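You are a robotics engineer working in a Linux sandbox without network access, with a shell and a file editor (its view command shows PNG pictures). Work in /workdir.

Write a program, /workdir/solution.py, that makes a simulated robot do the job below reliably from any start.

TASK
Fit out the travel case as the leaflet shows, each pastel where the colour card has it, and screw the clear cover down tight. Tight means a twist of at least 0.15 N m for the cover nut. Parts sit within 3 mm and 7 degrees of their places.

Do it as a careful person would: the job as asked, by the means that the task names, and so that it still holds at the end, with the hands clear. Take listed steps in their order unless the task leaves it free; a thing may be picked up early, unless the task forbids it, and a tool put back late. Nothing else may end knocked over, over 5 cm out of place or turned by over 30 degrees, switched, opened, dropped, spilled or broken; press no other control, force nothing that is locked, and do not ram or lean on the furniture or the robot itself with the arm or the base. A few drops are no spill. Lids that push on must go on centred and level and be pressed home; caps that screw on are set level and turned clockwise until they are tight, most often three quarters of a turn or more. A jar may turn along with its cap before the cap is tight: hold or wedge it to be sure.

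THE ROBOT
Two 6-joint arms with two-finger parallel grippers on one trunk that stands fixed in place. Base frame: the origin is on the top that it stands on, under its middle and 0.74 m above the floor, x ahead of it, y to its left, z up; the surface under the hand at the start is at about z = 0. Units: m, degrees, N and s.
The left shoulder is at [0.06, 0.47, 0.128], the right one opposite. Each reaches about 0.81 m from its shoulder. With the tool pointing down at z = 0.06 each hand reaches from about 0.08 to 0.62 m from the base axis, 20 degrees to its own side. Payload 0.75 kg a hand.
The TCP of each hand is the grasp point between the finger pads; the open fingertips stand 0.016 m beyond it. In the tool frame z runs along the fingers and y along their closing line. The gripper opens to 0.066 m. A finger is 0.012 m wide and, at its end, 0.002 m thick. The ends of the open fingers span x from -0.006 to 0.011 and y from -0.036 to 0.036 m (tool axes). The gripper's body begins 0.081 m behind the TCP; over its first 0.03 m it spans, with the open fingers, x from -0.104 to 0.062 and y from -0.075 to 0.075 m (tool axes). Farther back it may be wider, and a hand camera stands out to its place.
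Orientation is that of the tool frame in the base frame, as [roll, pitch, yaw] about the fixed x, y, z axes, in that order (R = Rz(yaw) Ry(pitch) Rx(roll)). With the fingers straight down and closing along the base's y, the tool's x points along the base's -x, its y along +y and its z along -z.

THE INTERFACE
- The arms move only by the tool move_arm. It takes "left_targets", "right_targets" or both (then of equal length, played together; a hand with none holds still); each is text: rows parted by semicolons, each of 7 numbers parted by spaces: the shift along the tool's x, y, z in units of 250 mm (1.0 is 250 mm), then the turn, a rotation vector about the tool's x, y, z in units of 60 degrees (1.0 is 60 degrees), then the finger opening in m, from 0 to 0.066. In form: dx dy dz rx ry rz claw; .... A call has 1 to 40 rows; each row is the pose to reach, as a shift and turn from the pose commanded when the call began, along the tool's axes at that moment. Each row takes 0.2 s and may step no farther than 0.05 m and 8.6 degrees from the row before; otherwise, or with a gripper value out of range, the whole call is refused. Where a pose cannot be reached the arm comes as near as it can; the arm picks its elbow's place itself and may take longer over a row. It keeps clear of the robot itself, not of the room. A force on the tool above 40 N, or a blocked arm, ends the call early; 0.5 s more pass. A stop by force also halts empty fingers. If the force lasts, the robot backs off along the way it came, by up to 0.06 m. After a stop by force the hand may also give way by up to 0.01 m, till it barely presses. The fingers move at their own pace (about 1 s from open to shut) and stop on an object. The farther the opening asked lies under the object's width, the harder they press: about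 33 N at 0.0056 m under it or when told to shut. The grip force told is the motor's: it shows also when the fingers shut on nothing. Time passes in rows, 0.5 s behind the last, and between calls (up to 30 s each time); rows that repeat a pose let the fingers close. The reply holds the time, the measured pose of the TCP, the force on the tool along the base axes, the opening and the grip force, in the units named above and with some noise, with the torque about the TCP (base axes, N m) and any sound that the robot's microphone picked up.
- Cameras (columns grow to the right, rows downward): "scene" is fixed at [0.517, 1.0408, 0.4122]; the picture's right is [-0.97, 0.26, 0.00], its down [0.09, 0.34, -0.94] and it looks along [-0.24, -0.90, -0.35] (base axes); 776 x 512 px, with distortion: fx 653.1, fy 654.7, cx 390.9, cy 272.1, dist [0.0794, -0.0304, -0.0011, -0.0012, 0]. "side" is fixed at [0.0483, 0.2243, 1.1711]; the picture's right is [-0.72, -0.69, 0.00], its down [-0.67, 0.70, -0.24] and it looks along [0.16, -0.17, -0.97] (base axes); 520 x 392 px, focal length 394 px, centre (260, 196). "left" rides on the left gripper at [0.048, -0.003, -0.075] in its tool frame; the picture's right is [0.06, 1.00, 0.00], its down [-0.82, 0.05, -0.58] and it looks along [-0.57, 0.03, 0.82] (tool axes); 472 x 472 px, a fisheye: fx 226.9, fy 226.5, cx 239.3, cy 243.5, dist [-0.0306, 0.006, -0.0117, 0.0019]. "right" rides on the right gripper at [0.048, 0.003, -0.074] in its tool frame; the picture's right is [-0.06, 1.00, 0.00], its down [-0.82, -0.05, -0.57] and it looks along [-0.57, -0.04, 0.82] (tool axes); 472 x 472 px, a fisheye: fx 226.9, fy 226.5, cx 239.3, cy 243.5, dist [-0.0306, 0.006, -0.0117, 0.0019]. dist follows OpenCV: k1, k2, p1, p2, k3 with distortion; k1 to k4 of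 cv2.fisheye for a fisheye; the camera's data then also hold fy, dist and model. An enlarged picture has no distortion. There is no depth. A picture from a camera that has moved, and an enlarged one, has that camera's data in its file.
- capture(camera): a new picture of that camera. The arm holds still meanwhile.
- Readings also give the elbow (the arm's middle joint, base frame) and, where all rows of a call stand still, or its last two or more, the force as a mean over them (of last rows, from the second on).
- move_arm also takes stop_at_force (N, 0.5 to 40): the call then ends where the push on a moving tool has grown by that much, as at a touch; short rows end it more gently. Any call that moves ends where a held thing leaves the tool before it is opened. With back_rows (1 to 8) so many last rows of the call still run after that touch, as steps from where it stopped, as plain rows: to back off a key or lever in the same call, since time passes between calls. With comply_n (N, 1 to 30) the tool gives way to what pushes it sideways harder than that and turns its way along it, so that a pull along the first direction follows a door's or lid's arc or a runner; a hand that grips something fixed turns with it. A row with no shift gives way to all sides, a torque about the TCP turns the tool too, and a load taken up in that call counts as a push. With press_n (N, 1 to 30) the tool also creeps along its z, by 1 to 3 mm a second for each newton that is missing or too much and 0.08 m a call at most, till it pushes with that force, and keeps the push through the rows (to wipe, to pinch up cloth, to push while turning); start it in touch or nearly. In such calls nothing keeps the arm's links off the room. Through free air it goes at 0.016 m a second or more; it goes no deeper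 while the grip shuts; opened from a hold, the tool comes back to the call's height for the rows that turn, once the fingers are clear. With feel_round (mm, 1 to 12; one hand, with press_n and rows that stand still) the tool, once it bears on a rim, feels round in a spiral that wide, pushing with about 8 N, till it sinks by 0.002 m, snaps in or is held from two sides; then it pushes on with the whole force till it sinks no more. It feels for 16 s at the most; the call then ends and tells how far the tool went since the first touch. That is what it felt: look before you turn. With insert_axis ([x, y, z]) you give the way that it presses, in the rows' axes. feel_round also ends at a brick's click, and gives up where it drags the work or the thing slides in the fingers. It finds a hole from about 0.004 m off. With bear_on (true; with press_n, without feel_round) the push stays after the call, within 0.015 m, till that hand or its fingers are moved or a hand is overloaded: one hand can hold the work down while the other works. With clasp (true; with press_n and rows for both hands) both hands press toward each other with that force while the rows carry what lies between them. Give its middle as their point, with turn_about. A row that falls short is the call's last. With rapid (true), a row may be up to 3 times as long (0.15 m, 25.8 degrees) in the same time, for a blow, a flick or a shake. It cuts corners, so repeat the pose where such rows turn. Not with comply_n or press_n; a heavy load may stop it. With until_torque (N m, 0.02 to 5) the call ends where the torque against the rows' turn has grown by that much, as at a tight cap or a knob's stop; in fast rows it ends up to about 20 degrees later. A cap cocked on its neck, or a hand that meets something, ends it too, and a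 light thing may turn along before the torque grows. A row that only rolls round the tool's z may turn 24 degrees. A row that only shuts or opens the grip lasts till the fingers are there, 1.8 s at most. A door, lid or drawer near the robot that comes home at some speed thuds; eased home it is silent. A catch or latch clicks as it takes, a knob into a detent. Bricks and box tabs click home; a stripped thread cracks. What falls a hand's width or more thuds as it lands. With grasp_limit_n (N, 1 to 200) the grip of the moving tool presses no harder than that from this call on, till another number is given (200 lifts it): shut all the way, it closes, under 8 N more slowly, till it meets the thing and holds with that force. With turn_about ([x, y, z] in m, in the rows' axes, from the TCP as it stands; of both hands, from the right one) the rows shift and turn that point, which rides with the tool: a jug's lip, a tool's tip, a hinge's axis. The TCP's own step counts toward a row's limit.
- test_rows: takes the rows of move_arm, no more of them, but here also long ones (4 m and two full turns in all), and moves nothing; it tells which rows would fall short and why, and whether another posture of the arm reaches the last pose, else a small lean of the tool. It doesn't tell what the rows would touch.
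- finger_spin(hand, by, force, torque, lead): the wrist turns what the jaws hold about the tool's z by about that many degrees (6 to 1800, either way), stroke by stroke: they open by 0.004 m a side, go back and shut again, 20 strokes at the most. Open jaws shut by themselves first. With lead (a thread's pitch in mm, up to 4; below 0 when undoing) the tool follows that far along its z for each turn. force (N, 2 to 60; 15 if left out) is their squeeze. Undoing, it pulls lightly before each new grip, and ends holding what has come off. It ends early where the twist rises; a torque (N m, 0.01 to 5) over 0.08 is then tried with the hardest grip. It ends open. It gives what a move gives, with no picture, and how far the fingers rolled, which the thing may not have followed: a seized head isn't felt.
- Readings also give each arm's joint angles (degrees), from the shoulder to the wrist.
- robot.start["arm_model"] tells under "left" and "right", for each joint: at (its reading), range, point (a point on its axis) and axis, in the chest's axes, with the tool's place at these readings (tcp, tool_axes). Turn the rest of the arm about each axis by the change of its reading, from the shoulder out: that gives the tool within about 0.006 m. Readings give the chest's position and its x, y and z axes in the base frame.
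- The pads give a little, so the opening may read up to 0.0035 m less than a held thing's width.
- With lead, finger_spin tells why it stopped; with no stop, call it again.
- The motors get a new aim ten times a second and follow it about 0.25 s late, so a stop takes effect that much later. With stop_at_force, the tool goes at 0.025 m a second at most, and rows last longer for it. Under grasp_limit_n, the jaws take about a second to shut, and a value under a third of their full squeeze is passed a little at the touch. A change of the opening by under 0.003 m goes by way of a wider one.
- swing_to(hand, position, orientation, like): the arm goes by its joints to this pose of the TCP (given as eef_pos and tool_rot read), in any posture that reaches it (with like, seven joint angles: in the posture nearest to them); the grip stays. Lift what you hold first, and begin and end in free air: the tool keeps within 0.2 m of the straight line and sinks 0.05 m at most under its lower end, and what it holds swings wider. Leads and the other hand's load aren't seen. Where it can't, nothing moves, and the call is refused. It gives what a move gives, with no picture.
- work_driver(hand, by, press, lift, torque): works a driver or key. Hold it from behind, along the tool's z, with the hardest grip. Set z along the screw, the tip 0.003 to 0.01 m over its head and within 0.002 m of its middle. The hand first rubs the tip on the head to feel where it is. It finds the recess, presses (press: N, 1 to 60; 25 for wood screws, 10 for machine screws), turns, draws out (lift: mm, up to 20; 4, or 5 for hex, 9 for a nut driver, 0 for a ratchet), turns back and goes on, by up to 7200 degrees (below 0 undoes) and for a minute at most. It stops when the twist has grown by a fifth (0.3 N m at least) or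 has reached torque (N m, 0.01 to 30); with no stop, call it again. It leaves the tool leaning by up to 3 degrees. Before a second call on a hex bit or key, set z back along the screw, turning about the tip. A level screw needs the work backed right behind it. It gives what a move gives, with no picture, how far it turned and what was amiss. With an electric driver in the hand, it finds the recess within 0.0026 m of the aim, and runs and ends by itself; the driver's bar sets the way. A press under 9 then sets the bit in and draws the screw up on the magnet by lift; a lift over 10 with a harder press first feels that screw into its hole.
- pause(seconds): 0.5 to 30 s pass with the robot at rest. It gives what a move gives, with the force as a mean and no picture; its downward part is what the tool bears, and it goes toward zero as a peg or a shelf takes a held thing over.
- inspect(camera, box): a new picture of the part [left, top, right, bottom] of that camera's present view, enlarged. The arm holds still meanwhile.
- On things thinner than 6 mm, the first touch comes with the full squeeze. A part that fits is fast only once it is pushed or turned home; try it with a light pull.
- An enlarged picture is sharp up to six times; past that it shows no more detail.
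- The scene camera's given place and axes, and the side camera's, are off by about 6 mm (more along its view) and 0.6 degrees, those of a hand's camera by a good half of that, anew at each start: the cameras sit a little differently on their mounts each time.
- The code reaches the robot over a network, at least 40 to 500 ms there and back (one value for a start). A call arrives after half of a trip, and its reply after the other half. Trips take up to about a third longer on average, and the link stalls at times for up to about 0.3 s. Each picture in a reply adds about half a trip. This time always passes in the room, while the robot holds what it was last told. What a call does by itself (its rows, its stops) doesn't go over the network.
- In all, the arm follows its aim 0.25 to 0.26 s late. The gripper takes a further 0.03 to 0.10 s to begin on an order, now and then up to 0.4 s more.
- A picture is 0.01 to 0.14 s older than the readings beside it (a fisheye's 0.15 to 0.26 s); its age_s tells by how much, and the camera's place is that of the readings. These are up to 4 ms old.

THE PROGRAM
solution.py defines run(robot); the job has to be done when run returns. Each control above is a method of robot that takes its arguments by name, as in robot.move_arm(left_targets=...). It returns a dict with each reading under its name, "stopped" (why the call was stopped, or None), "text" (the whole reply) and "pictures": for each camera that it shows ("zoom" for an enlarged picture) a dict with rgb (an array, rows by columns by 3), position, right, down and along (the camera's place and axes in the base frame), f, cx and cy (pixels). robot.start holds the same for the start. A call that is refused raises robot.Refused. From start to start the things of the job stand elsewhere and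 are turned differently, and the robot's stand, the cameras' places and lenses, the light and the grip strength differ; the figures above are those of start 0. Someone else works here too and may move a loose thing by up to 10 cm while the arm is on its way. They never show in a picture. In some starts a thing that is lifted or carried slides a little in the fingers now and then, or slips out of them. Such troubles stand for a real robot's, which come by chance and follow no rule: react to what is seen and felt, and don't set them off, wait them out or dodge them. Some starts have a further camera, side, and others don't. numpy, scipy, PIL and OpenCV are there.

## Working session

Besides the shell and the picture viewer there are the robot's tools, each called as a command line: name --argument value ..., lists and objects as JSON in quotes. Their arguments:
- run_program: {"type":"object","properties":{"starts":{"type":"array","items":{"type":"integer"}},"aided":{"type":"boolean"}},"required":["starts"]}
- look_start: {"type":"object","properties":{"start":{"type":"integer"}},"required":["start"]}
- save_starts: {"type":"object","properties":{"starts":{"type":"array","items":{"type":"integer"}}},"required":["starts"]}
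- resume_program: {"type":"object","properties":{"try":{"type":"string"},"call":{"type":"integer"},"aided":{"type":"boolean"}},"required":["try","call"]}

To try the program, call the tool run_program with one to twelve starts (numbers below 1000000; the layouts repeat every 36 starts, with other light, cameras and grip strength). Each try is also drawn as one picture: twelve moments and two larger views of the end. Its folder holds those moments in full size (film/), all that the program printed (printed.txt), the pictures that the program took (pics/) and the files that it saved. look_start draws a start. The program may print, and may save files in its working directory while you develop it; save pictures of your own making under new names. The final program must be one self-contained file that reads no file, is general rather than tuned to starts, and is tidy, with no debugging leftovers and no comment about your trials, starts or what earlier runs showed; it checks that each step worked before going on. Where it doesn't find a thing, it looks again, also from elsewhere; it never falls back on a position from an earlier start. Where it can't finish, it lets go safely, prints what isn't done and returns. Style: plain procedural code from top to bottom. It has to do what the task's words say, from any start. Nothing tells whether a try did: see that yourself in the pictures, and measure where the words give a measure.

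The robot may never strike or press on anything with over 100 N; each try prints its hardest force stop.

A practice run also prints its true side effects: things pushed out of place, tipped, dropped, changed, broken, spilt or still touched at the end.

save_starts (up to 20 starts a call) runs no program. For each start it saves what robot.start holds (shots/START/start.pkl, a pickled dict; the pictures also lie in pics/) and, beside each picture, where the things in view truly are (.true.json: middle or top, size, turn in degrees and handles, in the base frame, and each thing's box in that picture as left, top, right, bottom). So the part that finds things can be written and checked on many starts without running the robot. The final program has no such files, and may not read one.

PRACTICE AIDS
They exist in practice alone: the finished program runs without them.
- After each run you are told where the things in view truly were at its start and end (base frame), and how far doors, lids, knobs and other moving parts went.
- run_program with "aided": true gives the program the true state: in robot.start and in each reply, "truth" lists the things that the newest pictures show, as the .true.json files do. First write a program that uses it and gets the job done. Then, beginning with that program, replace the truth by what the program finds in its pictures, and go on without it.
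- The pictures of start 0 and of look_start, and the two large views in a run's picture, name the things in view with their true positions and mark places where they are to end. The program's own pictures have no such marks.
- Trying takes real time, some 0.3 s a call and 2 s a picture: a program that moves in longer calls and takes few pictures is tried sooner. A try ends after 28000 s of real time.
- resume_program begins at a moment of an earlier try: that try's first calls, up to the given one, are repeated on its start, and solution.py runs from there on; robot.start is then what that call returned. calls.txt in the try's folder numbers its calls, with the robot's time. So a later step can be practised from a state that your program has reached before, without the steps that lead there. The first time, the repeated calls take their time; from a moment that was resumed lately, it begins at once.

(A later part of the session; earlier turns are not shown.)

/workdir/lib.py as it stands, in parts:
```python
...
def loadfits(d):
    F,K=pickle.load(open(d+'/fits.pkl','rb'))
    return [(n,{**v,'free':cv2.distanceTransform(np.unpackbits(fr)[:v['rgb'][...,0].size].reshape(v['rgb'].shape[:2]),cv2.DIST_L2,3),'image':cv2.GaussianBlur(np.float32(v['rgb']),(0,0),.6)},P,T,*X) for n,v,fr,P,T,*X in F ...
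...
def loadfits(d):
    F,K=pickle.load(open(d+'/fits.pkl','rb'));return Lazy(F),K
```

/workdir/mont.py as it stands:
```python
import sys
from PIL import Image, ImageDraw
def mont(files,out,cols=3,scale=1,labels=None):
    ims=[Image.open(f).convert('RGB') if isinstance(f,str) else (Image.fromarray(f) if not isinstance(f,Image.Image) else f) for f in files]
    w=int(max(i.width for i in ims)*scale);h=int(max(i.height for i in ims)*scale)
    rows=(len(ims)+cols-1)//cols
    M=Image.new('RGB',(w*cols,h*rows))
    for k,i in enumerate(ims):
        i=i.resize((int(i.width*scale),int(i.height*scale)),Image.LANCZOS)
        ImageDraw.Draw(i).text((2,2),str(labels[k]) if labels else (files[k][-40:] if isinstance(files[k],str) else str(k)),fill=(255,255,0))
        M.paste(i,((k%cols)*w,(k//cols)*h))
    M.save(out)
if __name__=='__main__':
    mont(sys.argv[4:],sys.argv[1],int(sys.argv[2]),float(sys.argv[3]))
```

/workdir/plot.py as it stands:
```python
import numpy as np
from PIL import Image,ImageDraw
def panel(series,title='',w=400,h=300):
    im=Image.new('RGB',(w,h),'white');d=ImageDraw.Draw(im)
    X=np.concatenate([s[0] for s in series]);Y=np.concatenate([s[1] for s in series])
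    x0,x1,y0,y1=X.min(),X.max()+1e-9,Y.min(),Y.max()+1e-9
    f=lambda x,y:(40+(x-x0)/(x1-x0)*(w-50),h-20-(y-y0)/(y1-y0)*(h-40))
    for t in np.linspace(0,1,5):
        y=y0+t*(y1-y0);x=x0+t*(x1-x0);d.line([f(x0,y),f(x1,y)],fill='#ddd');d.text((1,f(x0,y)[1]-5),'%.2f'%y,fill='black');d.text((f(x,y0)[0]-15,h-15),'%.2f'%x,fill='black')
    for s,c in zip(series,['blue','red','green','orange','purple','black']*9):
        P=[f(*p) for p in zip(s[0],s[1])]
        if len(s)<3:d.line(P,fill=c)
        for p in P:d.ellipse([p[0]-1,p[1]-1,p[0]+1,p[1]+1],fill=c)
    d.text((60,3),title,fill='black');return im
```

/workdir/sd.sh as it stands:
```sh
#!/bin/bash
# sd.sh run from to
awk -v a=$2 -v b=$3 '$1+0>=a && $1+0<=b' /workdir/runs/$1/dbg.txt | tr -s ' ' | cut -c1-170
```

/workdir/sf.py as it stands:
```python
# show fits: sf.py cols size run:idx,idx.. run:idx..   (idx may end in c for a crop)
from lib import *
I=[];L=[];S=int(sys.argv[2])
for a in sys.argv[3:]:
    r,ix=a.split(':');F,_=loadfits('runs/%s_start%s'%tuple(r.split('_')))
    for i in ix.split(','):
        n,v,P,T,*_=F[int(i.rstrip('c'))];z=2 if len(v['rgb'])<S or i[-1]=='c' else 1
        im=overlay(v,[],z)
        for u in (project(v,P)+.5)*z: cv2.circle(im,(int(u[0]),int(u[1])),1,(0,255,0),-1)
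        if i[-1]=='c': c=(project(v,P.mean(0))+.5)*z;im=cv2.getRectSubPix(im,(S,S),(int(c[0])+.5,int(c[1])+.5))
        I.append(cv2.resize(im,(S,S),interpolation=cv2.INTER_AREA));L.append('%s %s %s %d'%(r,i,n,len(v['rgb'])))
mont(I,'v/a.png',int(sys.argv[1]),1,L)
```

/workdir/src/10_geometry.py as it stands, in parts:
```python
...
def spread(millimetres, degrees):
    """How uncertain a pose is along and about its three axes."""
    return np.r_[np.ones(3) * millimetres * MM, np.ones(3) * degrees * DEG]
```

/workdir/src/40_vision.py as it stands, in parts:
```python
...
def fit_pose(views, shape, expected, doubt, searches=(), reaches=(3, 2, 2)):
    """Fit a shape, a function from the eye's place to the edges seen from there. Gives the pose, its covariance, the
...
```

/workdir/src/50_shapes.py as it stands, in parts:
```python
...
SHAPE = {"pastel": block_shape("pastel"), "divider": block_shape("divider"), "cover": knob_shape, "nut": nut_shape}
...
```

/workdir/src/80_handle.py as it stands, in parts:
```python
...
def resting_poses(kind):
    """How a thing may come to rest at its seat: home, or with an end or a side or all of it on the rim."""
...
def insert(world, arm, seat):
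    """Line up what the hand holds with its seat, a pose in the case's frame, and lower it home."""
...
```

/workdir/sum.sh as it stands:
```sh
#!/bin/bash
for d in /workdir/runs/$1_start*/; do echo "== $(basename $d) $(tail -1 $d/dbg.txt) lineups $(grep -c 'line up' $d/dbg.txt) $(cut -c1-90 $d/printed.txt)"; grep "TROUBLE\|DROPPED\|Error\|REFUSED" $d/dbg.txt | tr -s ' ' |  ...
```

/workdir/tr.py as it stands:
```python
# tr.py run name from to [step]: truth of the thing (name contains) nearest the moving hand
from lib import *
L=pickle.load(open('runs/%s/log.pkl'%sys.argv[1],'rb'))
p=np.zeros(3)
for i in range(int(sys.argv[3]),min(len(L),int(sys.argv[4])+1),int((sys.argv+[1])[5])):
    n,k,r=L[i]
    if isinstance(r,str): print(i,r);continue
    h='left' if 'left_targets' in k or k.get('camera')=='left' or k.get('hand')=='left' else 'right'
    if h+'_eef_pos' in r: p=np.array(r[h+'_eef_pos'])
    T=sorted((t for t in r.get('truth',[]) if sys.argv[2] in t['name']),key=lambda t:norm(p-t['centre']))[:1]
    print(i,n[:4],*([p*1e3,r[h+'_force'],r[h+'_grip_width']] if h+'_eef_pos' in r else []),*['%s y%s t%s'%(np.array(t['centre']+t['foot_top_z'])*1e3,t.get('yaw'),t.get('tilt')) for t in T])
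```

run_program --starts '[19,20,21,22,23,25,29,30,33,35,11,9]' --aided true

```text
start 19: the program ran to its end; ended at 1978 s after 1002 calls; force stops 0; side effects: none; picture: runs/026_start19/film.png
truly, at the start (base frame, m): case divider middle [0.146, 0.1, 0.015], turned 0.0 degrees; case divider middle [0.18, 0.1, 0.015], turned 0.0 degrees; case divider middle [0.214, 0.1, 0.015], turned 0.0 degrees; yellow half stick middle [0.469, -0.002, 0.008], turned 115.0 degrees; orange half stick middle [0.287, -0.12, 0.012], turned 48.0 degrees; red half stick middle [0.079, 0.07, 0.008], turned -178.0 degrees; pink half stick middle [0.128, -0.084, 0.008], turned 96.0 degrees; purple half stick middle [0.051, -0.136, 0.008], turned -9.0 degrees; blue half stick middle [0.453, -0.098, 0.008], turned 161.0 degrees; teal half stick middle [0.47, -0.356, 0.008], turned -77.0 degrees; green half stick middle [0.278, -0.412, 0.008], turned 153.0 degrees; brown half stick middle [0.186, -0.013, 0.008], turned -53.0 degrees; white half stick middle [0.214, -0.151, 0.012], turned -150.0 degrees; grey half stick middle [0.453, -0.24, 0.008], turned 170.0 degrees; black half stick middle [0.346, -0.138, 0.012], turned 15.0 degrees; clear case cover middle [0.356, 0.457, 0.011], turned -93.0 degrees
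truly, at the end (base frame, m): case divider middle [0.335, 0.035, 0.018], turned 90.0 degrees; case divider middle [0.335, 0.101, 0.018], turned 90.0 degrees; case divider middle [0.334, 0.167, 0.018], turned 90.0 degrees; yellow half stick middle [0.369, 0.2, 0.018], turned 91.0 degrees; orange half stick middle [0.335, 0.201, 0.018], turned 90.0 degrees; red half stick middle [0.302, 0.2, 0.018], turned -90.0 degrees; pink half stick middle [0.368, 0.135, 0.018], turned 90.0 degrees; purple half stick middle [0.335, 0.134, 0.018], turned -90.0 degrees; blue half stick middle [0.301, 0.135, 0.018], turned -91.0 degrees; teal half stick middle [0.369, 0.069, 0.018], turned -90.0 degrees; green half stick middle [0.335, 0.068, 0.018], turned -90.0 degrees; brown half stick middle [0.301, 0.069, 0.018], turned -90.0 degrees; white half stick middle [0.369, 0.002, 0.018], turned -90.0 degrees; grey half stick middle [0.335, 0.001, 0.018], turned -90.0 degrees; black half stick middle [0.301, 0.001, 0.018], turned 90.0 degrees; clear case cover middle [0.335, 0.101, 0.041], turned -90.0 degrees
Stopped: the nut does not get tight. Not done: nut 1, nut 2.

start 20: the program ran to its end; ended at 2089 s after 1134 calls; force stops 0; side effects: none; picture: runs/026_start20/film.png
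truly, at the start (base frame, m): case divider middle [0.196, 0.05, 0.015], turned 0.0 degrees; case divider middle [0.23, 0.05, 0.015], turned 0.0 degrees; case divider middle [0.264, 0.05, 0.015], turned 0.0 degrees; yellow half stick middle [0.269, -0.16, 0.012], turned 95.0 degrees; orange half stick middle [0.483, -0.272, 0.008], turned 115.0 degrees; red half stick middle [0.495, -0.344, 0.008], turned -149.0 degrees; pink half stick middle [0.496, -0.125, 0.008], turned -34.0 degrees; purple half stick middle [0.125, 0.038, 0.008], turned 85.0 degrees; blue half stick middle [0.556, -0.379, 0.008], turned -165.0 degrees; teal half stick middle [0.497, -0.184, 0.008], turned 145.0 degrees; green half stick middle [0.138, -0.247, 0.008], turned 94.0 degrees; brown half stick middle [0.22, -0.05, 0.008], turned -136.0 degrees; white half stick middle [0.506, -0.061, 0.008], turned -169.0 degrees; grey half stick middle [0.298, -0.466, 0.008], turned 16.0 degrees; black half stick middle [0.402, -0.267, 0.012], turned -135.0 degrees; clear case cover middle [0.363, 0.428, 0.011], turned -118.0 degrees
truly, at the end (base frame, m): case divider middle [0.384, -0.016, 0.018], turned -90.0 degrees; case divider middle [0.384, 0.05, 0.018], turned 90.0 degrees; case divider middle [0.384, 0.116, 0.018], turned 90.0 degrees; yellow half stick middle [0.418, 0.148, 0.018], turned 90.0 degrees; orange half stick middle [0.384, 0.148, 0.018], turned 90.0 degrees; red half stick middle [0.351, 0.149, 0.018], turned -90.0 degrees; pink half stick middle [0.418, 0.084, 0.018], turned 90.0 degrees; purple half stick middle [0.385, 0.082, 0.018], turned 90.0 degrees; blue half stick middle [0.351, 0.084, 0.018], turned -90.0 degrees; teal half stick middle [0.418, 0.018, 0.018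], turned -90.0 degrees; green half stick middle [0.384, 0.018, 0.018], turned 90.0 degrees; brown half stick middle [0.349, 0.016, 0.018], turned -90.0 degrees; white half stick middle [0.419, -0.048, 0.018], turned -90.0 degrees; grey half stick middle [0.384, -0.049, 0.018], turned 89.0 degrees; black half stick middle [0.35, -0.049, 0.018], turned -90.0 degrees; clear case cover middle [0.385, 0.049, 0.041], turned -90.0 degrees
Stopped: the nut does not get tight. Not done: nut 2.

start 21: the program ran to its end; ended at 1785 s after 950 calls; force stops 0; side effects: none; picture: runs/026_start21/film.png
truly, at the start (base frame, m): case divider middle [0.196, 0.1, 0.015], turned 0.0 degrees; case divider middle [0.23, 0.1, 0.015], turned 0.0 degrees; case divider middle [0.264, 0.1, 0.015], turned 0.0 degrees; yellow half stick middle [0.491, 0.132, 0.008], turned 99.0 degrees; orange half stick middle [0.317, -0.395, 0.008], turned -44.0 degrees; red half stick middle [0.139, 0.062, 0.008], turned 178.0 degrees; pink half stick middle [0.515, -0.309, 0.008], turned -163.0 degrees; purple half stick middle [0.494, -0.187, 0.008], turned -128.0 degrees; blue half stick middle [0.421, -0.374, 0.008], turned 161.0 degrees; teal half stick middle [0.322, -0.199, 0.012], turned 133.0 degrees; green half stick middle [0.174, -0.301, 0.008], turned 176.0 degrees; brown half stick middle [0.137, -0.113, 0.008], turned 32.0 degrees; white half stick middle [0.374, -0.273, 0.012], turned -145.0 degrees; grey half stick middle [0.522, 0.01, 0.008], turned -7.0 degrees; black half stick middle [0.165, -0.231, 0.008], turned -18.0 degrees; clear case cover middle [0.324, 0.407, 0.011], turned 11.0 degrees
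truly, at the end (base frame, m): case divider middle [0.384, 0.032, 0.018], turned 90.0 degrees; case divider middle [0.384, 0.098, 0.018], turned 90.0 degrees; case divider middle [0.384, 0.165, 0.018], turned 90.0 degrees; yellow half stick middle [0.419, 0.197, 0.018], turned 90.0 degrees; orange half stick middle [0.384, 0.198, 0.018], turned -90.0 degrees; red half stick middle [0.351, 0.197, 0.018], turned 90.0 degrees; pink half stick middle [0.418, 0.132, 0.018], turned -91.0 degrees; purple half stick middle [0.384, 0.132, 0.018], turned -90.0 degrees; blue half stick middle [0.351, 0.131, 0.018], turned 90.0 degrees; teal half stick middle [0.418, 0.066, 0.018], turned -89.0 degrees; green half stick middle [0.384, 0.065, 0.018], turned 89.0 degrees; brown half stick middle [0.351, 0.067, 0.018], turned 89.0 degrees; white half stick middle [0.418, 0.0, 0.018], turned -90.0 degrees; grey half stick middle [0.383, -0.001, 0.018], turned -90.0 degrees; black half stick middle [0.349, 0.0, 0.018], turned 90.0 degrees; clear case cover middle [0.384, 0.098, 0.041], turned 90.0 degrees

start 22: the program ran to its end; ended at 1751 s after 916 calls; force stops 0; side effects: none; picture: runs/026_start22/film.png
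truly, at the start (base frame, m): case divider middle [0.146, 0.15, 0.015], turned 0.0 degrees; case divider middle [0.18, 0.15, 0.015], turned 0.0 degrees; case divider middle [0.214, 0.15, 0.015], turned 0.0 degrees; yellow half stick middle [0.315, -0.089, 0.012], turned -94.0 degrees; orange half stick middle [0.449, -0.03, 0.008], turned 94.0 degrees; red half stick middle [0.469, 0.078, 0.008], turned -170.0 degrees; pink half stick middle [0.348, -0.346, 0.008], turned 127.0 degrees; purple half stick middle [0.144, 0.009, 0.008], turned -57.0 degrees; blue half stick middle [0.309, -0.148, 0.012], turned -127.0 degrees; teal half stick middle [0.202, -0.353, 0.008], turned 97.0 degrees; green half stick middle [0.156, -0.261, 0.008], turned 177.0 degrees; brown half stick middle [0.078, -0.136, 0.008], turned -56.0 degrees; white half stick middle [0.433, -0.266, 0.008], turned 108.0 degrees; grey half stick middle [0.077, 0.182, 0.008], turned -132.0 degrees; black half stick middle [0.367, -0.209, 0.012], turned 55.0 degrees; clear case cover middle [0.326, 0.532, 0.011], turned -87.0 degrees
truly, at the end (base frame, m): case divider middle [0.334, 0.085, 0.018], turned 90.0 degrees; case divider middle [0.334, 0.151, 0.018], turned 90.0 degrees; case divider middle [0.335, 0.217, 0.018], turned 90.0 degrees; yellow half stick middle [0.367, 0.249, 0.018], turned -90.0 degrees; orange half stick middle [0.334, 0.249, 0.018], turned -90.0 degrees; red half stick middle [0.3, 0.25, 0.018], turned 90.0 degrees; pink half stick middle [0.369, 0.183, 0.018], turned 90.0 degrees; purple half stick middle [0.334, 0.184, 0.018], turned -90.0 degrees; blue half stick middle [0.301, 0.184, 0.018], turned -90.0 degrees; teal half stick middle [0.368, 0.118, 0.018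], turned -90.0 degrees; green half stick middle [0.335, 0.119, 0.018], turned 90.0 degrees; brown half stick middle [0.3, 0.118, 0.018], turned -91.0 degrees; white half stick middle [0.369, 0.052, 0.018], turned 90.0 degrees; grey half stick middle [0.335, 0.051, 0.018], turned -90.0 degrees; black half stick middle [0.301, 0.053, 0.018], turned 90.0 degrees; clear case cover middle [0.336, 0.152, 0.041], turned -90.0 degrees

start 23: the program ran to its end; ended at 1982 s after 985 calls; force stops 1, the hardest at 54 N; side effects: none; picture: runs/026_start23/film.png
truly, at the start (base frame, m): case divider middle [0.196, 0.1, 0.015], turned 0.0 degrees; case divider middle [0.23, 0.1, 0.015], turned 0.0 degrees; case divider middle [0.264, 0.1, 0.015], turned 0.0 degrees; yellow half stick middle [0.242, -0.047, 0.008], turned -57.0 degrees; orange half stick middle [0.177, -0.324, 0.008], turned -142.0 degrees; red half stick middle [0.112, 0.015, 0.008], turned 20.0 degrees; pink half stick middle [0.509, -0.178, 0.008], turned 116.0 degrees; purple half stick middle [0.266, -0.395, 0.008], turned 127.0 degrees; blue half stick middle [0.349, -0.265, 0.012], turned -83.0 degrees; teal half stick middle [0.52, -0.29, 0.008], turned 46.0 degrees; green half stick middle [0.498, -0.076, 0.008], turned -59.0 degrees; brown half stick middle [0.111, -0.135, 0.008], turned -178.0 degrees; white half stick middle [0.338, -0.169, 0.012], turned -55.0 degrees; grey half stick middle [0.271, -0.207, 0.012], turned -113.0 degrees; black half stick middle [0.146, -0.238, 0.008], turned -170.0 degrees; clear case cover middle [0.368, 0.463, 0.011], turned -149.0 degrees
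truly, at the end (base frame, m): case divider middle [0.384, 0.034, 0.018], turned 90.0 degrees; case divider middle [0.385, 0.1, 0.018], turned 90.0 degrees; case divider middle [0.385, 0.166, 0.018], turned 90.0 degrees; yellow half stick middle [0.419, 0.198, 0.018], turned -90.0 degrees; orange half stick middle [0.385, 0.198, 0.018], turned -90.0 degrees; red half stick middle [0.352, 0.198, 0.018], turned -91.0 degrees; pink half stick middle [0.419, 0.132, 0.018], turned 90.0 degrees; purple half stick middle [0.385, 0.132, 0.018], turned 90.0 degrees; blue half stick middle [0.351, 0.132, 0.018], turned -90.0 degrees; teal half stick middle [0.419, 0.067, 0.018], turned 90.0 degrees; green half stick middle [0.385, 0.068, 0.018], turned -91.0 degrees; brown half stick middle [0.351, 0.068, 0.018], turned 89.0 degrees; white half stick middle [0.418, 0.002, 0.018], turned -90.0 degrees; grey half stick middle [0.383, 0.0, 0.018], turned -90.0 degrees; black half stick middle [0.351, 0.001, 0.018], turned -90.0 degrees; clear case cover middle [0.385, 0.099, 0.041], turned -90.0 degrees

start 25: the program ran to its end; ended at 1596 s after 863 calls; force stops 0; side effects: none; picture: runs/026_start25/film.png
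truly, at the start (base frame, m): case divider middle [0.146, 0.15, 0.015], turned 0.0 degrees; case divider middle [0.18, 0.15, 0.015], turned 0.0 degrees; case divider middle [0.214, 0.15, 0.015], turned 0.0 degrees; yellow half stick middle [0.446, 0.106, 0.008], turned 70.0 degrees; orange half stick middle [0.081, -0.326, 0.008], turned -112.0 degrees; red half stick middle [0.238, -0.168, 0.012], turned 30.0 degrees; pink half stick middle [0.338, -0.344, 0.008], turned -81.0 degrees; purple half stick middle [0.431, -0.203, 0.008], turned 52.0 degrees; blue half stick middle [0.224, -0.257, 0.012], turned -77.0 degrees; teal half stick middle [0.344, -0.202, 0.012], turned -26.0 degrees; green half stick middle [0.318, -0.067, 0.012], turned 117.0 degrees; brown half stick middle [0.454, -0.042, 0.008], turned 139.0 degrees; white half stick middle [0.46, -0.296, 0.008], turned 131.0 degrees; grey half stick middle [0.182, 0.061, 0.008], turned -173.0 degrees; black half stick middle [0.125, -0.177, 0.008], turned -110.0 degrees; clear case cover middle [0.251, 0.533, 0.011], turned -67.0 degrees
truly, at the end (base frame, m): case divider middle [0.335, 0.085, 0.018], turned 90.0 degrees; case divider middle [0.335, 0.15, 0.018], turned 90.0 degrees; case divider middle [0.336, 0.216, 0.018], turned 90.0 degrees; yellow half stick middle [0.369, 0.249, 0.018], turned 89.0 degrees; orange half stick middle [0.336, 0.25, 0.018], turned -91.0 degrees; red half stick middle [0.301, 0.251, 0.018], turned 89.0 degrees; pink half stick middle [0.37, 0.183, 0.018], turned -90.0 degrees; purple half stick middle [0.335, 0.183, 0.018], turned 89.0 degrees; blue half stick middle [0.301, 0.184, 0.018], turned -91.0 degrees; teal half stick middle [0.369, 0.117, 0.018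], turned -91.0 degrees; green half stick middle [0.335, 0.117, 0.018], turned 89.0 degrees; brown half stick middle [0.3, 0.118, 0.018], turned -90.0 degrees; white half stick middle [0.368, 0.052, 0.018], turned -90.0 degrees; grey half stick middle [0.335, 0.051, 0.018], turned 90.0 degrees; black half stick middle [0.3, 0.052, 0.018], turned -90.0 degrees; clear case cover middle [0.335, 0.151, 0.041], turned -90.0 degrees

start 29: the program ran to its end; ended at 2071 s after 1146 calls; force stops 0; side effects: none; picture: runs/026_start29/film.png
truly, at the start (base frame, m): case divider middle [0.196, 0.1, 0.015], turned 0.0 degrees; case divider middle [0.23, 0.1, 0.015], turned 0.0 degrees; case divider middle [0.264, 0.1, 0.015], turned 0.0 degrees; yellow half stick middle [0.079, -0.091, 0.008], turned -54.0 degrees; orange half stick middle [0.396, -0.343, 0.008], turned -1.0 degrees; red half stick middle [0.415, -0.155, 0.012], turned 20.0 degrees; pink half stick middle [0.124, -0.272, 0.008], turned -116.0 degrees; purple half stick middle [0.335, -0.299, 0.012], turned -53.0 degrees; blue half stick middle [0.328, -0.436, 0.008], turned 113.0 degrees; teal half stick middle [0.191, -0.353, 0.008], turned -142.0 degrees; green half stick middle [0.225, -0.123, 0.008], turned 106.0 degrees; brown half stick middle [0.293, -0.106, 0.012], turned 32.0 degrees; white half stick middle [0.33, -0.209, 0.012], turned 42.0 degrees; grey half stick middle [0.501, -0.373, 0.008], turned -113.0 degrees; black half stick middle [0.507, -0.192, 0.008], turned -91.0 degrees; clear case cover middle [0.375, 0.459, 0.011], turned -122.0 degrees
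truly, at the end (base frame, m): case divider middle [0.384, 0.033, 0.018], turned 90.0 degrees; case divider middle [0.385, 0.099, 0.018], turned 90.0 degrees; case divider middle [0.384, 0.165, 0.018], turned 90.0 degrees; yellow half stick middle [0.419, 0.197, 0.018], turned -91.0 degrees; orange half stick middle [0.384, 0.198, 0.018], turned 91.0 degrees; red half stick middle [0.35, 0.198, 0.018], turned 90.0 degrees; pink half stick middle [0.418, 0.132, 0.018], turned -90.0 degrees; purple half stick middle [0.385, 0.131, 0.018], turned -90.0 degrees; blue half stick middle [0.35, 0.132, 0.018], turned 90.0 degrees; teal half stick middle [0.418, 0.065, 0.018], turned -90.0 degrees; green half stick middle [0.383, 0.067, 0.018], turned 90.0 degrees; brown half stick middle [0.35, 0.066, 0.018], turned 90.0 degrees; white half stick middle [0.418, 0.001, 0.018], turned 90.0 degrees; grey half stick middle [0.383, 0.0, 0.018], turned -89.0 degrees; black half stick middle [0.35, 0.0, 0.018], turned -90.0 degrees; clear case cover middle [0.384, 0.099, 0.041], turned -90.0 degrees
Stopped: the nut does not get tight. Not done: nut 2.

start 30: the program ran to its end; ended at 2049 s after 1006 calls; force stops 0; side effects: none; picture: runs/026_start30/film.png
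truly, at the start (base frame, m): case divider middle [0.196, 0.1, 0.015], turned 0.0 degrees; case divider middle [0.23, 0.1, 0.015], turned 0.0 degrees; case divider middle [0.264, 0.1, 0.015], turned 0.0 degrees; yellow half stick middle [0.118, -0.159, 0.008], turned -88.0 degrees; orange half stick middle [0.371, -0.389, 0.008], turned 109.0 degrees; red half stick middle [0.16, -0.051, 0.008], turned -98.0 degrees; pink half stick middle [0.387, -0.138, 0.012], turned -160.0 degrees; purple half stick middle [0.064, -0.089, 0.008], turned 173.0 degrees; blue half stick middle [0.51, -0.381, 0.008], turned -49.0 degrees; teal half stick middle [0.496, -0.145, 0.008], turned -106.0 degrees; green half stick middle [0.408, -0.222, 0.012], turned 82.0 degrees; brown half stick middle [0.168, -0.263, 0.008], turned 19.0 degrees; white half stick middle [0.505, 0.0, 0.008], turned 161.0 degrees; grey half stick middle [0.098, 0.066, 0.008], turned -143.0 degrees; black half stick middle [0.33, -0.246, 0.012], turned -162.0 degrees; clear case cover middle [0.297, 0.437, 0.011], turned 159.0 degrees
truly, at the end (base frame, m): case divider middle [0.384, 0.033, 0.018], turned 90.0 degrees; case divider middle [0.385, 0.099, 0.018], turned 90.0 degrees; case divider middle [0.385, 0.165, 0.018], turned 90.0 degrees; yellow half stick middle [0.419, 0.198, 0.018], turned -89.0 degrees; orange half stick middle [0.385, 0.199, 0.018], turned 90.0 degrees; red half stick middle [0.351, 0.198, 0.018], turned -90.0 degrees; pink half stick middle [0.419, 0.132, 0.018], turned -90.0 degrees; purple half stick middle [0.384, 0.133, 0.018], turned -90.0 degrees; blue half stick middle [0.35, 0.132, 0.018], turned -90.0 degrees; teal half stick middle [0.418, 0.067, 0.018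], turned -90.0 degrees; green half stick middle [0.385, 0.067, 0.018], turned 90.0 degrees; brown half stick middle [0.351, 0.067, 0.018], turned 90.0 degrees; white half stick middle [0.419, 0.0, 0.018], turned 90.0 degrees; grey half stick middle [0.384, 0.0, 0.018], turned -89.0 degrees; black half stick middle [0.351, 0.001, 0.018], turned -90.0 degrees; clear case cover middle [0.384, 0.099, 0.041], turned 90.0 degrees

start 33: the program ran to its end; ended at 1821 s after 948 calls; force stops 0; side effects: none; picture: runs/026_start33/film.png
truly, at the start (base frame, m): case divider middle [0.196, 0.1, 0.015], turned 0.0 degrees; case divider middle [0.23, 0.1, 0.015], turned 0.0 degrees; case divider middle [0.264, 0.1, 0.015], turned 0.0 degrees; yellow half stick middle [0.503, -0.091, 0.008], turned -7.0 degrees; orange half stick middle [0.49, -0.405, 0.008], turned -144.0 degrees; red half stick middle [0.504, -0.313, 0.008], turned -179.0 degrees; pink half stick middle [0.436, -0.081, 0.008], turned 180.0 degrees; purple half stick middle [0.126, -0.139, 0.008], turned 14.0 degrees; blue half stick middle [0.248, -0.37, 0.008], turned 18.0 degrees; teal half stick middle [0.051, -0.133, 0.008], turned 25.0 degrees; green half stick middle [0.411, -0.298, 0.012], turned 104.0 degrees; brown half stick middle [0.107, 0.03, 0.008], turned -87.0 degrees; white half stick middle [0.499, 0.123, 0.008], turned 84.0 degrees; grey half stick middle [0.303, -0.116, 0.012], turned 49.0 degrees; black half stick middle [0.322, -0.278, 0.012], turned -179.0 degrees; clear case cover middle [0.324, 0.432, 0.011], turned -159.0 degrees
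truly, at the end (base frame, m): case divider middle [0.384, 0.033, 0.018], turned 90.0 degrees; case divider middle [0.384, 0.099, 0.018], turned 90.0 degrees; case divider middle [0.384, 0.165, 0.018], turned 90.0 degrees; yellow half stick middle [0.418, 0.197, 0.018], turned 90.0 degrees; orange half stick middle [0.384, 0.198, 0.018], turned -90.0 degrees; red half stick middle [0.351, 0.197, 0.018], turned -91.0 degrees; pink half stick middle [0.418, 0.131, 0.018], turned -90.0 degrees; purple half stick middle [0.384, 0.131, 0.018], turned 90.0 degrees; blue half stick middle [0.35, 0.131, 0.018], turned 90.0 degrees; teal half stick middle [0.419, 0.066, 0.018], turned 90.0 degrees; green half stick middle [0.384, 0.067, 0.018], turned -90.0 degrees; brown half stick middle [0.35, 0.066, 0.018], turned -90.0 degrees; white half stick middle [0.419, 0.0, 0.018], turned 90.0 degrees; grey half stick middle [0.384, 0.001, 0.018], turned 90.0 degrees; black half stick middle [0.35, 0.001, 0.018], turned -90.0 degrees; clear case cover middle [0.385, 0.099, 0.041], turned -90.0 degrees

start 35: the program ran to its end; ended at 2296 s after 1084 calls; force stops 0; side effects: none; picture: runs/026_start35/film.png
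truly, at the start (base frame, m): case divider middle [0.196, 0.1, 0.015], turned 0.0 degrees; case divider middle [0.23, 0.1, 0.015], turned 0.0 degrees; case divider middle [0.264, 0.1, 0.015], turned 0.0 degrees; yellow half stick middle [0.304, -0.277, 0.012], turned -74.0 degrees; orange half stick middle [0.121, 0.036, 0.008], turned -4.0 degrees; red half stick middle [0.505, 0.004, 0.008], turned 67.0 degrees; pink half stick middle [0.558, -0.388, 0.008], turned -19.0 degrees; purple half stick middle [0.513, -0.135, 0.008], turned 69.0 degrees; blue half stick middle [0.503, -0.242, 0.008], turned -125.0 degrees; teal half stick middle [0.102, -0.107, 0.008], turned 178.0 degrees; green half stick middle [0.384, -0.412, 0.008], turned -174.0 degrees; brown half stick middle [0.224, -0.394, 0.008], turned 160.0 degrees; white half stick middle [0.357, -0.29, 0.012], turned -22.0 degrees; grey half stick middle [0.217, 0.193, 0.008], turned 13.0 degrees; black half stick middle [0.049, -0.223, 0.008], turned -147.0 degrees; clear case cover middle [0.339, 0.46, 0.011], turned -99.0 degrees
truly, at the end (base frame, m): case divider middle [0.383, 0.033, 0.018], turned 90.0 degrees; case divider middle [0.384, 0.099, 0.018], turned 90.0 degrees; case divider middle [0.384, 0.165, 0.018], turned 90.0 degrees; yellow half stick middle [0.418, 0.197, 0.018], turned -90.0 degrees; orange half stick middle [0.383, 0.198, 0.018], turned -90.0 degrees; red half stick middle [0.35, 0.198, 0.018], turned 90.0 degrees; pink half stick middle [0.418, 0.131, 0.018], turned -90.0 degrees; purple half stick middle [0.384, 0.132, 0.018], turned 90.0 degrees; blue half stick middle [0.35, 0.132, 0.018], turned -90.0 degrees; teal half stick middle [0.418, 0.065, 0.018], turned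 -91.0 degrees; green half stick middle [0.384, 0.066, 0.018], turned -91.0 degrees; brown half stick middle [0.35, 0.067, 0.018], turned 90.0 degrees; white half stick middle [0.418, 0.001, 0.018], turned 90.0 degrees; grey half stick middle [0.383, 0.001, 0.018], turned -90.0 degrees; black half stick middle [0.349, 0.0, 0.018], turned -90.0 degrees; clear case cover middle [0.384, 0.099, 0.041], turned -90.0 degrees
Stopped: the nut does not get tight. Not done: nut 2.

start 11: the program ran to its end; ended at 2023 s after 1036 calls; force stops 0; side effects: none; picture: runs/026_start11/film.png
truly, at the start (base frame, m): case divider middle [0.196, 0.15, 0.015], turned 0.0 degrees; case divider middle [0.23, 0.15, 0.015], turned 0.0 degrees; case divider middle [0.264, 0.15, 0.015], turned 0.0 degrees; yellow half stick middle [0.245, -0.32, 0.008], turned 178.0 degrees; orange half stick middle [0.359, -0.073, 0.012], turned -123.0 degrees; red half stick middle [0.292, -0.125, 0.012], turned -74.0 degrees; pink half stick middle [0.154, -0.095, 0.008], turned 2.0 degrees; purple half stick middle [0.237, 0.0, 0.008], turned -134.0 degrees; blue half stick middle [0.515, -0.127, 0.008], turned 91.0 degrees; teal half stick middle [0.383, -0.163, 0.012], turned 176.0 degrees; green half stick middle [0.285, -0.19, 0.012], turned -111.0 degrees; brown half stick middle [0.499, -0.067, 0.008], turned -36.0 degrees; white half stick middle [0.52, 0.05, 0.008], turned -74.0 degrees; grey half stick middle [0.176, 0.013, 0.008], turned -60.0 degrees; black half stick middle [0.334, -0.332, 0.008], turned -129.0 degrees; clear case cover middle [0.302, 0.505, 0.011], turned -21.0 degrees
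truly, at the end (base frame, m): case divider middle [0.385, 0.084, 0.018], turned 90.0 degrees; case divider middle [0.385, 0.151, 0.018], turned 90.0 degrees; case divider middle [0.385, 0.217, 0.018], turned 89.0 degrees; yellow half stick middle [0.419, 0.25, 0.018], turned -90.0 degrees; orange half stick middle [0.386, 0.251, 0.018], turned -89.0 degrees; red half stick middle [0.351, 0.251, 0.018], turned -90.0 degrees; pink half stick middle [0.418, 0.183, 0.018], turned 90.0 degrees; purple half stick middle [0.385, 0.184, 0.018], turned -90.0 degrees; blue half stick middle [0.351, 0.184, 0.018], turned 90.0 degrees; teal half stick middle [0.418, 0.117, 0.018], turned -90.0 degrees; green half stick middle [0.385, 0.118, 0.018], turned -91.0 degrees; brown half stick middle [0.351, 0.118, 0.018], turned 89.0 degrees; white half stick middle [0.418, 0.053, 0.018], turned -90.0 degrees; grey half stick middle [0.383, 0.053, 0.018], turned -90.0 degrees; black half stick middle [0.35, 0.052, 0.018], turned -90.0 degrees; clear case cover middle [0.385, 0.151, 0.041], turned -90.0 degrees
Stopped: the nut does not get tight. Not done: nut 2.

start 9: the program ran to its end; ended at 1737 s after 818 calls; force stops 0; side effects: none; picture: runs/026_start9/film.png
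truly, at the start (base frame, m): case divider middle [0.146, 0.1, 0.015], turned 0.0 degrees; case divider middle [0.18, 0.1, 0.015], turned 0.0 degrees; case divider middle [0.214, 0.1, 0.015], turned 0.0 degrees; yellow half stick middle [0.423, -0.38, 0.008], turned 153.0 degrees; orange half stick middle [0.271, -0.27, 0.012], turned 103.0 degrees; red half stick middle [0.258, -0.198, 0.012], turned -93.0 degrees; pink half stick middle [0.069, -0.11, 0.008], turned -139.0 degrees; purple half stick middle [0.36, -0.238, 0.012], turned -104.0 degrees; blue half stick middle [0.047, -0.23, 0.008], turned 40.0 degrees; teal half stick middle [0.353, -0.408, 0.008], turned -80.0 degrees; green half stick middle [0.164, -0.068, 0.008], turned -170.0 degrees; brown half stick middle [0.37, -0.142, 0.012], turned -71.0 degrees; white half stick middle [0.282, -0.406, 0.008], turned 25.0 degrees; grey half stick middle [0.464, -0.099, 0.008], turned 12.0 degrees; black half stick middle [0.447, -0.19, 0.008], turned 20.0 degrees; clear case cover middle [0.32, 0.363, 0.011], turned -172.0 degrees
truly, at the end (base frame, m): case divider middle [0.335, 0.033, 0.018], turned 90.0 degrees; case divider middle [0.335, 0.099, 0.018], turned 90.0 degrees; case divider middle [0.334, 0.165, 0.018], turned 90.0 degrees; yellow half stick middle [0.367, 0.198, 0.018], turned 90.0 degrees; orange half stick middle [0.334, 0.198, 0.018], turned 90.0 degrees; red half stick middle [0.3, 0.199, 0.018], turned -90.0 degrees; pink half stick middle [0.368, 0.134, 0.018], turned -90.0 degrees; purple half stick middle [0.334, 0.132, 0.018], turned 90.0 degrees; blue half stick middle [0.301, 0.133, 0.018], turned -90.0 degrees; teal half stick middle [0.369, 0.067, 0.018], turned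 90.0 degrees; green half stick middle [0.334, 0.066, 0.018], turned 91.0 degrees; brown half stick middle [0.301, 0.067, 0.018], turned -90.0 degrees; white half stick middle [0.369, 0.001, 0.018], turned 90.0 degrees; grey half stick middle [0.335, 0.0, 0.018], turned 90.0 degrees; black half stick middle [0.301, 0.0, 0.018], turned 90.0 degrees; clear case cover middle [0.334, 0.098, 0.041], turned -90.0 degrees
Stopped: the nut does not get tight. Not done: nut 1, nut 2.
```

```bash
cd /workdir; cp -r src old/src_run026; ./sum.sh 026 5 | cut -c1-90; for s in 19 9 20; do echo == $s; grep "TWISTS\|SEAT nut\|LEFT nut" runs/026_start$s/dbg.txt | tr -s ' ' | cut -c1-150; done
```

```text
== 026_start11 1036 real time 2077 cpu 87 lineups 20 Stopped: the nut does not get tight. 
201 TROUBLE the fingers missed the pastel
== 026_start19 1002 real time 1924 cpu 82 lineups 17 Stopped: the nut does not get tight. 
220 TROUBLE the pastel is not where it was
== 026_start20 1134 real time 2202 cpu 78 lineups 20 Stopped: the nut does not get tight. 
== 026_start21 950 real time 1895 cpu 75 lineups 18 
== 026_start22 916 real time 1930 cpu 81 lineups 20 
330 TROUBLE the pastel slipped out of the fingers
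330 DROPPED [113.96 -26.3 66.62] [115.01 -25.04 -0.36] 0.0
== 026_start23 985 real time 2119 cpu 75 lineups 18 
== 026_start25 863 real time 1728 cpu 72 lineups 18 
== 026_start29 1146 real time 2229 cpu 87 lineups 21 Stopped: the nut does not get tight. 
496 TROUBLE the pastel is not where it was
== 026_start30 1006 real time 2164 cpu 78 lineups 20 
326 TROUBLE the fingers missed the pastel
== 026_start33 948 real time 1992 cpu 81 lineups 19 
174 TROUBLE the pastel is not where it was
== 026_start35 1084 real time 2296 cpu 80 lineups 18 Stopped: the nut does not get tight. 
236 TROUBLE the fingers missed the pastel
== 026_start9 818 real time 1720 cpu 69 lineups 17 Stopped: the nut does not get tight. No
== 19
753 LEFT nut 6.7
805 TWISTS 33.2 [0.05, 0.1, 0.07] [0.06 0.12 0.15 0.18 0.23 0.24 0.33 0.32]
812 SEAT nut 0.82 [-0.07 0.51 1.75 -0.11 0.16 -0. ]
830 TWISTS 32.9 [0.03, 0.04, 0.02] [0.38 0.33]
842 TWISTS 33.0 [0.0, 0.02, 0.05] [0.36 0.36]
854 TWISTS 33.1 [0.05, 0.08, 0.01] [0.36 0.34]
866 TWISTS 33.6 [0.08, 0.05, 0.02] [0.33 0.36]
878 TWISTS 32.5 [0.03, 0.04, 0.03] [0.35 0.35]
885 SEAT nut 0.76 [ 1.51 0.7 -0.02 -0.55 -0.42 -0. ]
903 TWISTS 33.3 [0.06, 0.04, 0.02] [0.33 0.38]
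915 TWISTS 32.7 [0.02, 0.09, 0.05] [0.31 0.35]
927 TWISTS 33.3 [0.01, 0.08, 0.03] [0.32 0.33]
946 TWISTS 33.4 [0.1, 0.07, 0.03] [0.29 0.36 0.25 0.26 0.19 0.13 0.07 0.18 0.3 ]
953 SEAT nut 0.78 [-0.14 0.51 1.72 -0.16 -0.36 -0.01]
972 TWISTS 33.0 [0.05, 0.05, 0.04] [0.31 0.31]
985 TWISTS 32.8 [0.05, 0.02, 0.04] [0.28 0.31 0.31]
992 SEAT nut 0.61 [-0.87 0.85 2.43 -0.42 -0.82 0. ]
== 9
654 LEFT nut 6.4
714 TWISTS 31.8 [0.08, 0.07, 0.06] [0.19 0.23 0.26 0.28 0.24 0.19 0.13 0.1 0.12 0.25 0.26 0.3 0.28 0.08 0.19 0.17]
721 SEAT nut 0.82 [-0.09 0.51 1.85 -0.55 -0.26 -0. ]
743 TWISTS 32.2 [0.06, 0.06, 0.03] [0.12 0.17 0.23 0.35 0.22 0.32]
750 SEAT nut 0.77 [-0.59 0.51 1.77 -0.43 -0.67 0. ]
773 TWISTS 31.9 [0.06, 0.04, 0.01] [0.11 0.1 0.22 0.32 0.27 0.35]
780 SEAT nut 0.85 [-0.78 0.6 1.91 0.2 -0.48 0.02]
801 TWISTS 32.3 [0.04, 0.05, 0.04] [0.11 0.08 0.2 0.34 0.35]
808 SEAT nut 0.75 [-1.58 1.13 2.78 -0.06 -0.48 0.02]
== 20
675 LEFT nut 6.8
730 TWISTS 21.4 [0.05, 0.1, 0.04] [-0. 0.04 0.04 0.05 -0. 0.01 0.01 0.03 0.02 0.07 0.03 -0. 0.01 0.04 0.02 0.04]
756 TWISTS 20.5 [0.09, 0.06, 0.07] [0.1 0.03 0.13 0.11 0.14 0.2 0.23 0.26 0.19 0.08 0.1 0.08 0.14 0.2 0.2 0.2 ]
763 SEAT nut 0.72 [-1.05 1. 2.01 -0.12 -0.84 0.03]
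789 TWISTS 21.1 [0.04, 0.04, 0.07] [0.22 0.17 0.1 0.12 0.07 0.16 0.24 0.34 0.3 ]
796 SEAT nut 0.67 [-1.23 1.38 2.87 -0.3 -0.4 0. ]
828 TWISTS 20.7 [0.08, 0.07, 0.04] [ 0.26 0.28 0.21 0.09 0.07 0.15 0.16 -0.04 0.04 0.01 0.1 0.16 0.07 0.13 0.08 0.04]
835 SEAT nut 0.69 [-1.69 0.81 2.79 -0.26 -0.43 -0.01]
868 TWISTS 21.0 [0.06, 0.06, 0.04] [0.24 0.19 0.16 0.15 0.15 0.06 0.13 0.2 0.27 0.22 0.19 0.2 0.17 0.15 0.16 0.29]
875 SEAT nut 0.84 [-1.48 0.68 1.17 0.17 -0.81 -0. ]
923 LEFT nut 7.4
973 TWISTS 20.7 [0.06, 0.06, 0.01] [0.06 0.06 0.09 0.02 0.04 0.04 0.07 0.08 0.05 0.06 0.02 0.08 0.05 0.09 0.03 0.07]
1003 TWISTS 21.1 [0.08, 0.07, 0.04] [0.03 0.05 0.12 0.17 0.18 0.17 0.15 0.04 0.15 0.14 0.14 0.14 0.28 0.34 0.39]
1010 SEAT nut 0.6 [-0.77 -0.25 2.81 0.71 -0.99 -0.01]
1042 TWISTS 20.9 [0.07, 0.07, 0.03] [0.17 0.1 0.11 0.07 0.13 0.14 0.11 0.32 0.24 0.16 0.12 0.14 0.1 0.14 0.25 0.28]
1049 SEAT nut 0.66 [-0.22 -0.29 2.01 0.47 -0.89 -0. ]
1077 TWISTS 21.1 [0.08, 0.05, 0.08] [0.21 0.19 0.23 0.12 0.16 0.14 0.14 0.3 0.14 0.15 0.06 0.3 ]
1084 SEAT nut 0.58 [-0.7 -0.35 2.59 0.57 -0.6 -0.01]
1117 TWISTS 21.2 [0.07, 0.07, 0.04] [0.22 0.2 0.24 0.13 0.25 0.21 0.15 0.26 0.27 0.12 0.14 0.21 0.08 0.07 0.11 0.12]
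1124 SEAT nut 0.74 [-0.95 -0.35 2.04 0.19 -0.67 0. ]
```

```bash
cd /workdir; for r in 024 026; do for k in nut cover; do echo -n "$r $k z: "; cat runs/${r}_*/dbg.txt | grep "SEAT $k" | tr -d '[]' | awk '{printf "%.1f ",$7}'; echo; done; done; for s in 19 9; do grep "seated nut" runs/026_start$s/dbg.txt | head -2 | cut -c1-40; done; grep -B4 "seated nut" runs/026_start{19,9,20}/dbg.txt | grep case | tr -s ' ' | cut -d' ' -f4- | head -8; python3 sf.py 4 256 026_19:$(grep -m1 "seated nut" runs/026_start19/dbg.txt | sed 's/.*fit#\([0-9]*\).*/\1/' | awk '{print $1"c,"$1+1"c"}') 026_9:$(grep -m1 "seated nut" runs/026_start9/dbg.txt | sed 's/.*fit#\([0-9]*\).*/\1/' | awk '{print $1"c,"$1+1"c"}')
```

```text
024 nut z: 0.3 -0.1 0.6 -0.0 
024 cover z: 0.4 -0.9 
026 nut z: 0.9 2.5 2.4 2.0 2.7 1.8 -0.0 1.7 2.4 2.0 2.9 2.8 1.2 2.8 2.0 2.6 2.0 0.4 1.5 2.7 1.0 1.6 1.2 0.0 1.6 1.9 0.1 1.0 0.8 0.3 -1.3 2.7 2.5 2.6 3.1 -0.1 1.2 0.9 0.9 1.9 1.3 3.0 1.9 2.5 2.8 1.9 1.8 1.9 2.8 
026 cover z: -0.2 -0.2 -0.3 0.0 0.0 1.4 -0.2 -0.1 -0.1 0.6 0.1 -0.1 
812 fit#151 seated nut[0.8, 0.82] 160 0.
812 fit#152 seated nut[0.8, 0.82] 160 0.
721 fit#144 seated nut[0.82, 0.82] 160 0
721 fit#145 seated nut[0.82, 0.82] 160 0
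394 0.69 [-0.39 0.03 0.4 -0.52 -0.27 -0.02]
403 0.81 [ 1.07 0.92 -1.2 -0.13 -0.26 0.23]
390 0.68 [ 0.58 0.1 0.86 -0.58 0.13 -0.24]
402 0.8 [ 1.72 0.88 -1.38 -0.2 -0.28 -0.14]
397 0.69 [ 0.06 0.17 0.59 -0.6 0.04 -0.14]
403 0.74 [ 1.36 1.26 -1.12 -0.18 -0.27 0.06]
397 0.68 [-0.7 0.21 0.19 -0.66 -0.26 -0.14]
406 0.78 [ 0.99 1.01 -1.14 -0.17 -0.28 0.15]
```

View /workdir/v/a.png

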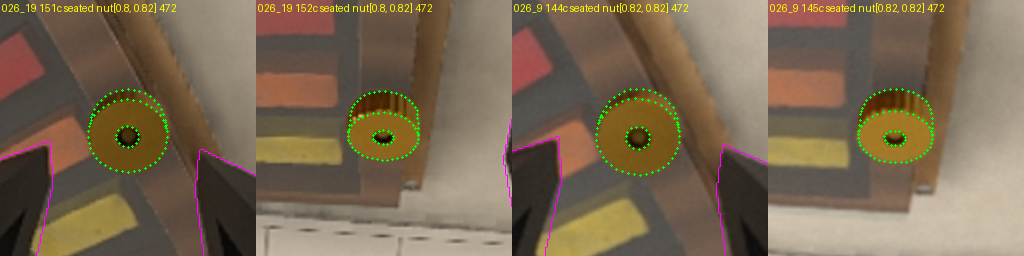

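```bash
cd /workdir; cat > /tmp/t.py <<'E'
import sys;sys.path.insert(0,'/workdir')
from lib import *
R=[]
for d in sorted(glob.glob('runs/026_start*')):
    F,K=loadfits(d)
    for i in range(len(F)-1):
        if F.F[i][0].startswith('seated nut') and F.F[i+1][0].startswith('seated'):
            V=[{**F[i+k][1],'camera':F.F[i-2+k][1]['camera']} for k in(0,1)];g=F.F[i][5]
            f=max((fit_pose(V,SHAPE['nut'],g@r,spread(1,1.2),(4,)) for r in resting_poses('nut')),key=lambda f:f['share']);R.append([*(f['pose']-g)[:3,3]*1e3,f['share']])
R=np.array(R);print(R.mean(0),R.std(0),R.min(0),R.max(0))
E
python3 /tmp/t.py; grep -h "SOUND" runs/026_*/dbg.txt | cut -d' ' -f2- | sort | uniq -c | head; grep -B3 "STOPPED.*force" runs/026_start23/dbg.txt | tr -s ' '| cut -c1-170; for a in "11 201" "30 326" "35 236"; do set -- $a; ./sd.sh 026_start$1 $(($2-14)) $2 | grep "fit\|width"; python3 tr.py 026_start$1 stick $(($2-10)) $2 3 | tr -s ' ' | cut -c1-120; done
```

```text
[-0.61  0.11  0.82  0.83] [0.72 0.97 0.56 0.04] [-1.67 -1.38 -0.06  0.74] [1.43 1.52 2.   0.9 ]
776 lower [0. 0.02 0.28] -0.16 2.06 -10.3
778 STOPPED stopped in row 15 (left hand): the held thing left the tool; the commanded pose is now the measured one
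778 stroke [386.14 254.99 52.98] 53 0.0 -0.05 0.2
780 STOPPED stopped in row 7 (left hand): the force on the tool passed its limit at 54 N (the readings are from after the stop); the commanded pose is now the measured on
189 fit#46 case 660 0.77 [ 0.49 0.29 -0.04 -0.06 0.03 0.08]
189 fit#47 case 681 0.84 [ 0.6 -0.79 -0.08 0.02 0.2 0.26]
189 fit#48 seated pastel[0.84, 0.57] 122 0.84 [ 0.76 0.59 0.57 -0.04 -0.16 0.54]
189 fit#49 seated pastel[0.84, 0.57] 122 0.84 [ 0.76 0.59 0.57 -0.04 -0.16 0.54]
192 fit#50 pastel 71 0.97 [ 0.68 0.13 -0.18 -0. -0.03 0.78]
200 width 0.0
191 move [359.8 -67.4 75.6] [0.7, 0.2, 2.0] 0.04 [359. -73. 12. 4. 21.] y-123.0 t0
194 move [359.4 -66.5 45.2] [0.3, 1.5, 2.2] 0.027 [ 408. -122. 12. 4. 21.] y-138.0 t0
197 move [360.1 -66.2 33.6] [-0.4, 0.5, 2.4] 0.027 [ 408. -122. 12. 4. 21.] y-138.0 t0
200 move [359.8 -65.9 27.9] [-2.4, -3.6, 0.8] 0.0 [ 408. -122. 12. 4. 21.] y-138.0 t0
313 fit#72 case 649 0.67 [ 0.37 -0.7 -0.08 -0.14 0.37 -0.04]
313 fit#73 case 669 0.84 [ 1.05 -0.32 -0.16 -0.02 0.19 0.11]
313 fit#74 seated pastel[0.84, 0.68] 122 0.84 [-0.66 -0.88 0.2 0.02 -0.13 1.04]
313 fit#75 seated pastel[0.84, 0.68] 122 0.84 [-0.66 -0.88 0.2 0.02 -0.13 1.04]
316 fit#76 pastel 71 0.96 [-0.15 -1.28 -0.25 0.01 -0. 0.45]
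325 width 0.0
316 capt [ 64. -89. 8. 0. 17.] y173.0 t0
319 move [ 511.2 -383.1 38.4] [0.7, 1.3, 2.9] 0.0272 [ 570. -449. 8. 0. 17.] y-49.0 t0
322 move [ 512.3 -383.6 27.1] [1.9, -0.7, 2.0] 0.0272 [ 570. -449. 8. 0. 17.] y-49.0 t0
325 move [ 511.5 -383.5 22.5] [0.7, 0.0, 1.5] 0.0 [ 570. -449. 8. 0. 17.] y-49.0 t0
224 fit#48 case 659 0.87 [ 0.77 -0.51 -0.21 0.07 -0.28 -0.09]
224 fit#49 case 637 0.83 [ 1.3 -0.09 -0.18 0.32 -0.07 0.14]
224 fit#50 seated pastel[0.9, 0.57] 124 0.9 [-0.57 -0.22 0.25 -0.05 0.17 0.03]
224 fit#51 seated pastel[0.9, 0.57] 124 0.9 [-0.57 -0.22 0.25 -0.05 0.17 0.03]
226 fit#52 pastel 71 0.96 [ 0.65 1.22 0.22 0.02 -0.04 -0.87]
235 width 0.0
226 capt [121. 36. 8. 0. 17.] y-4.0 t0
229 move [130.9 43.3 34. ] [-0.7, -0.6, 2.0] 0.0271 [185. 24. 8. 0. 17.] y-4.0 t0
232 move [131.6 42.7 23.4] [0.1, -0.9, 2.3] 0.0271 [185. 24. 8. 0. 17.] y-4.0 t0
235 move [132.6 45.5 18.3] [-0.1, 1.4, 0.5] 0.0 [185. 24. 8. 0. 17.] y-4.0 t0
```

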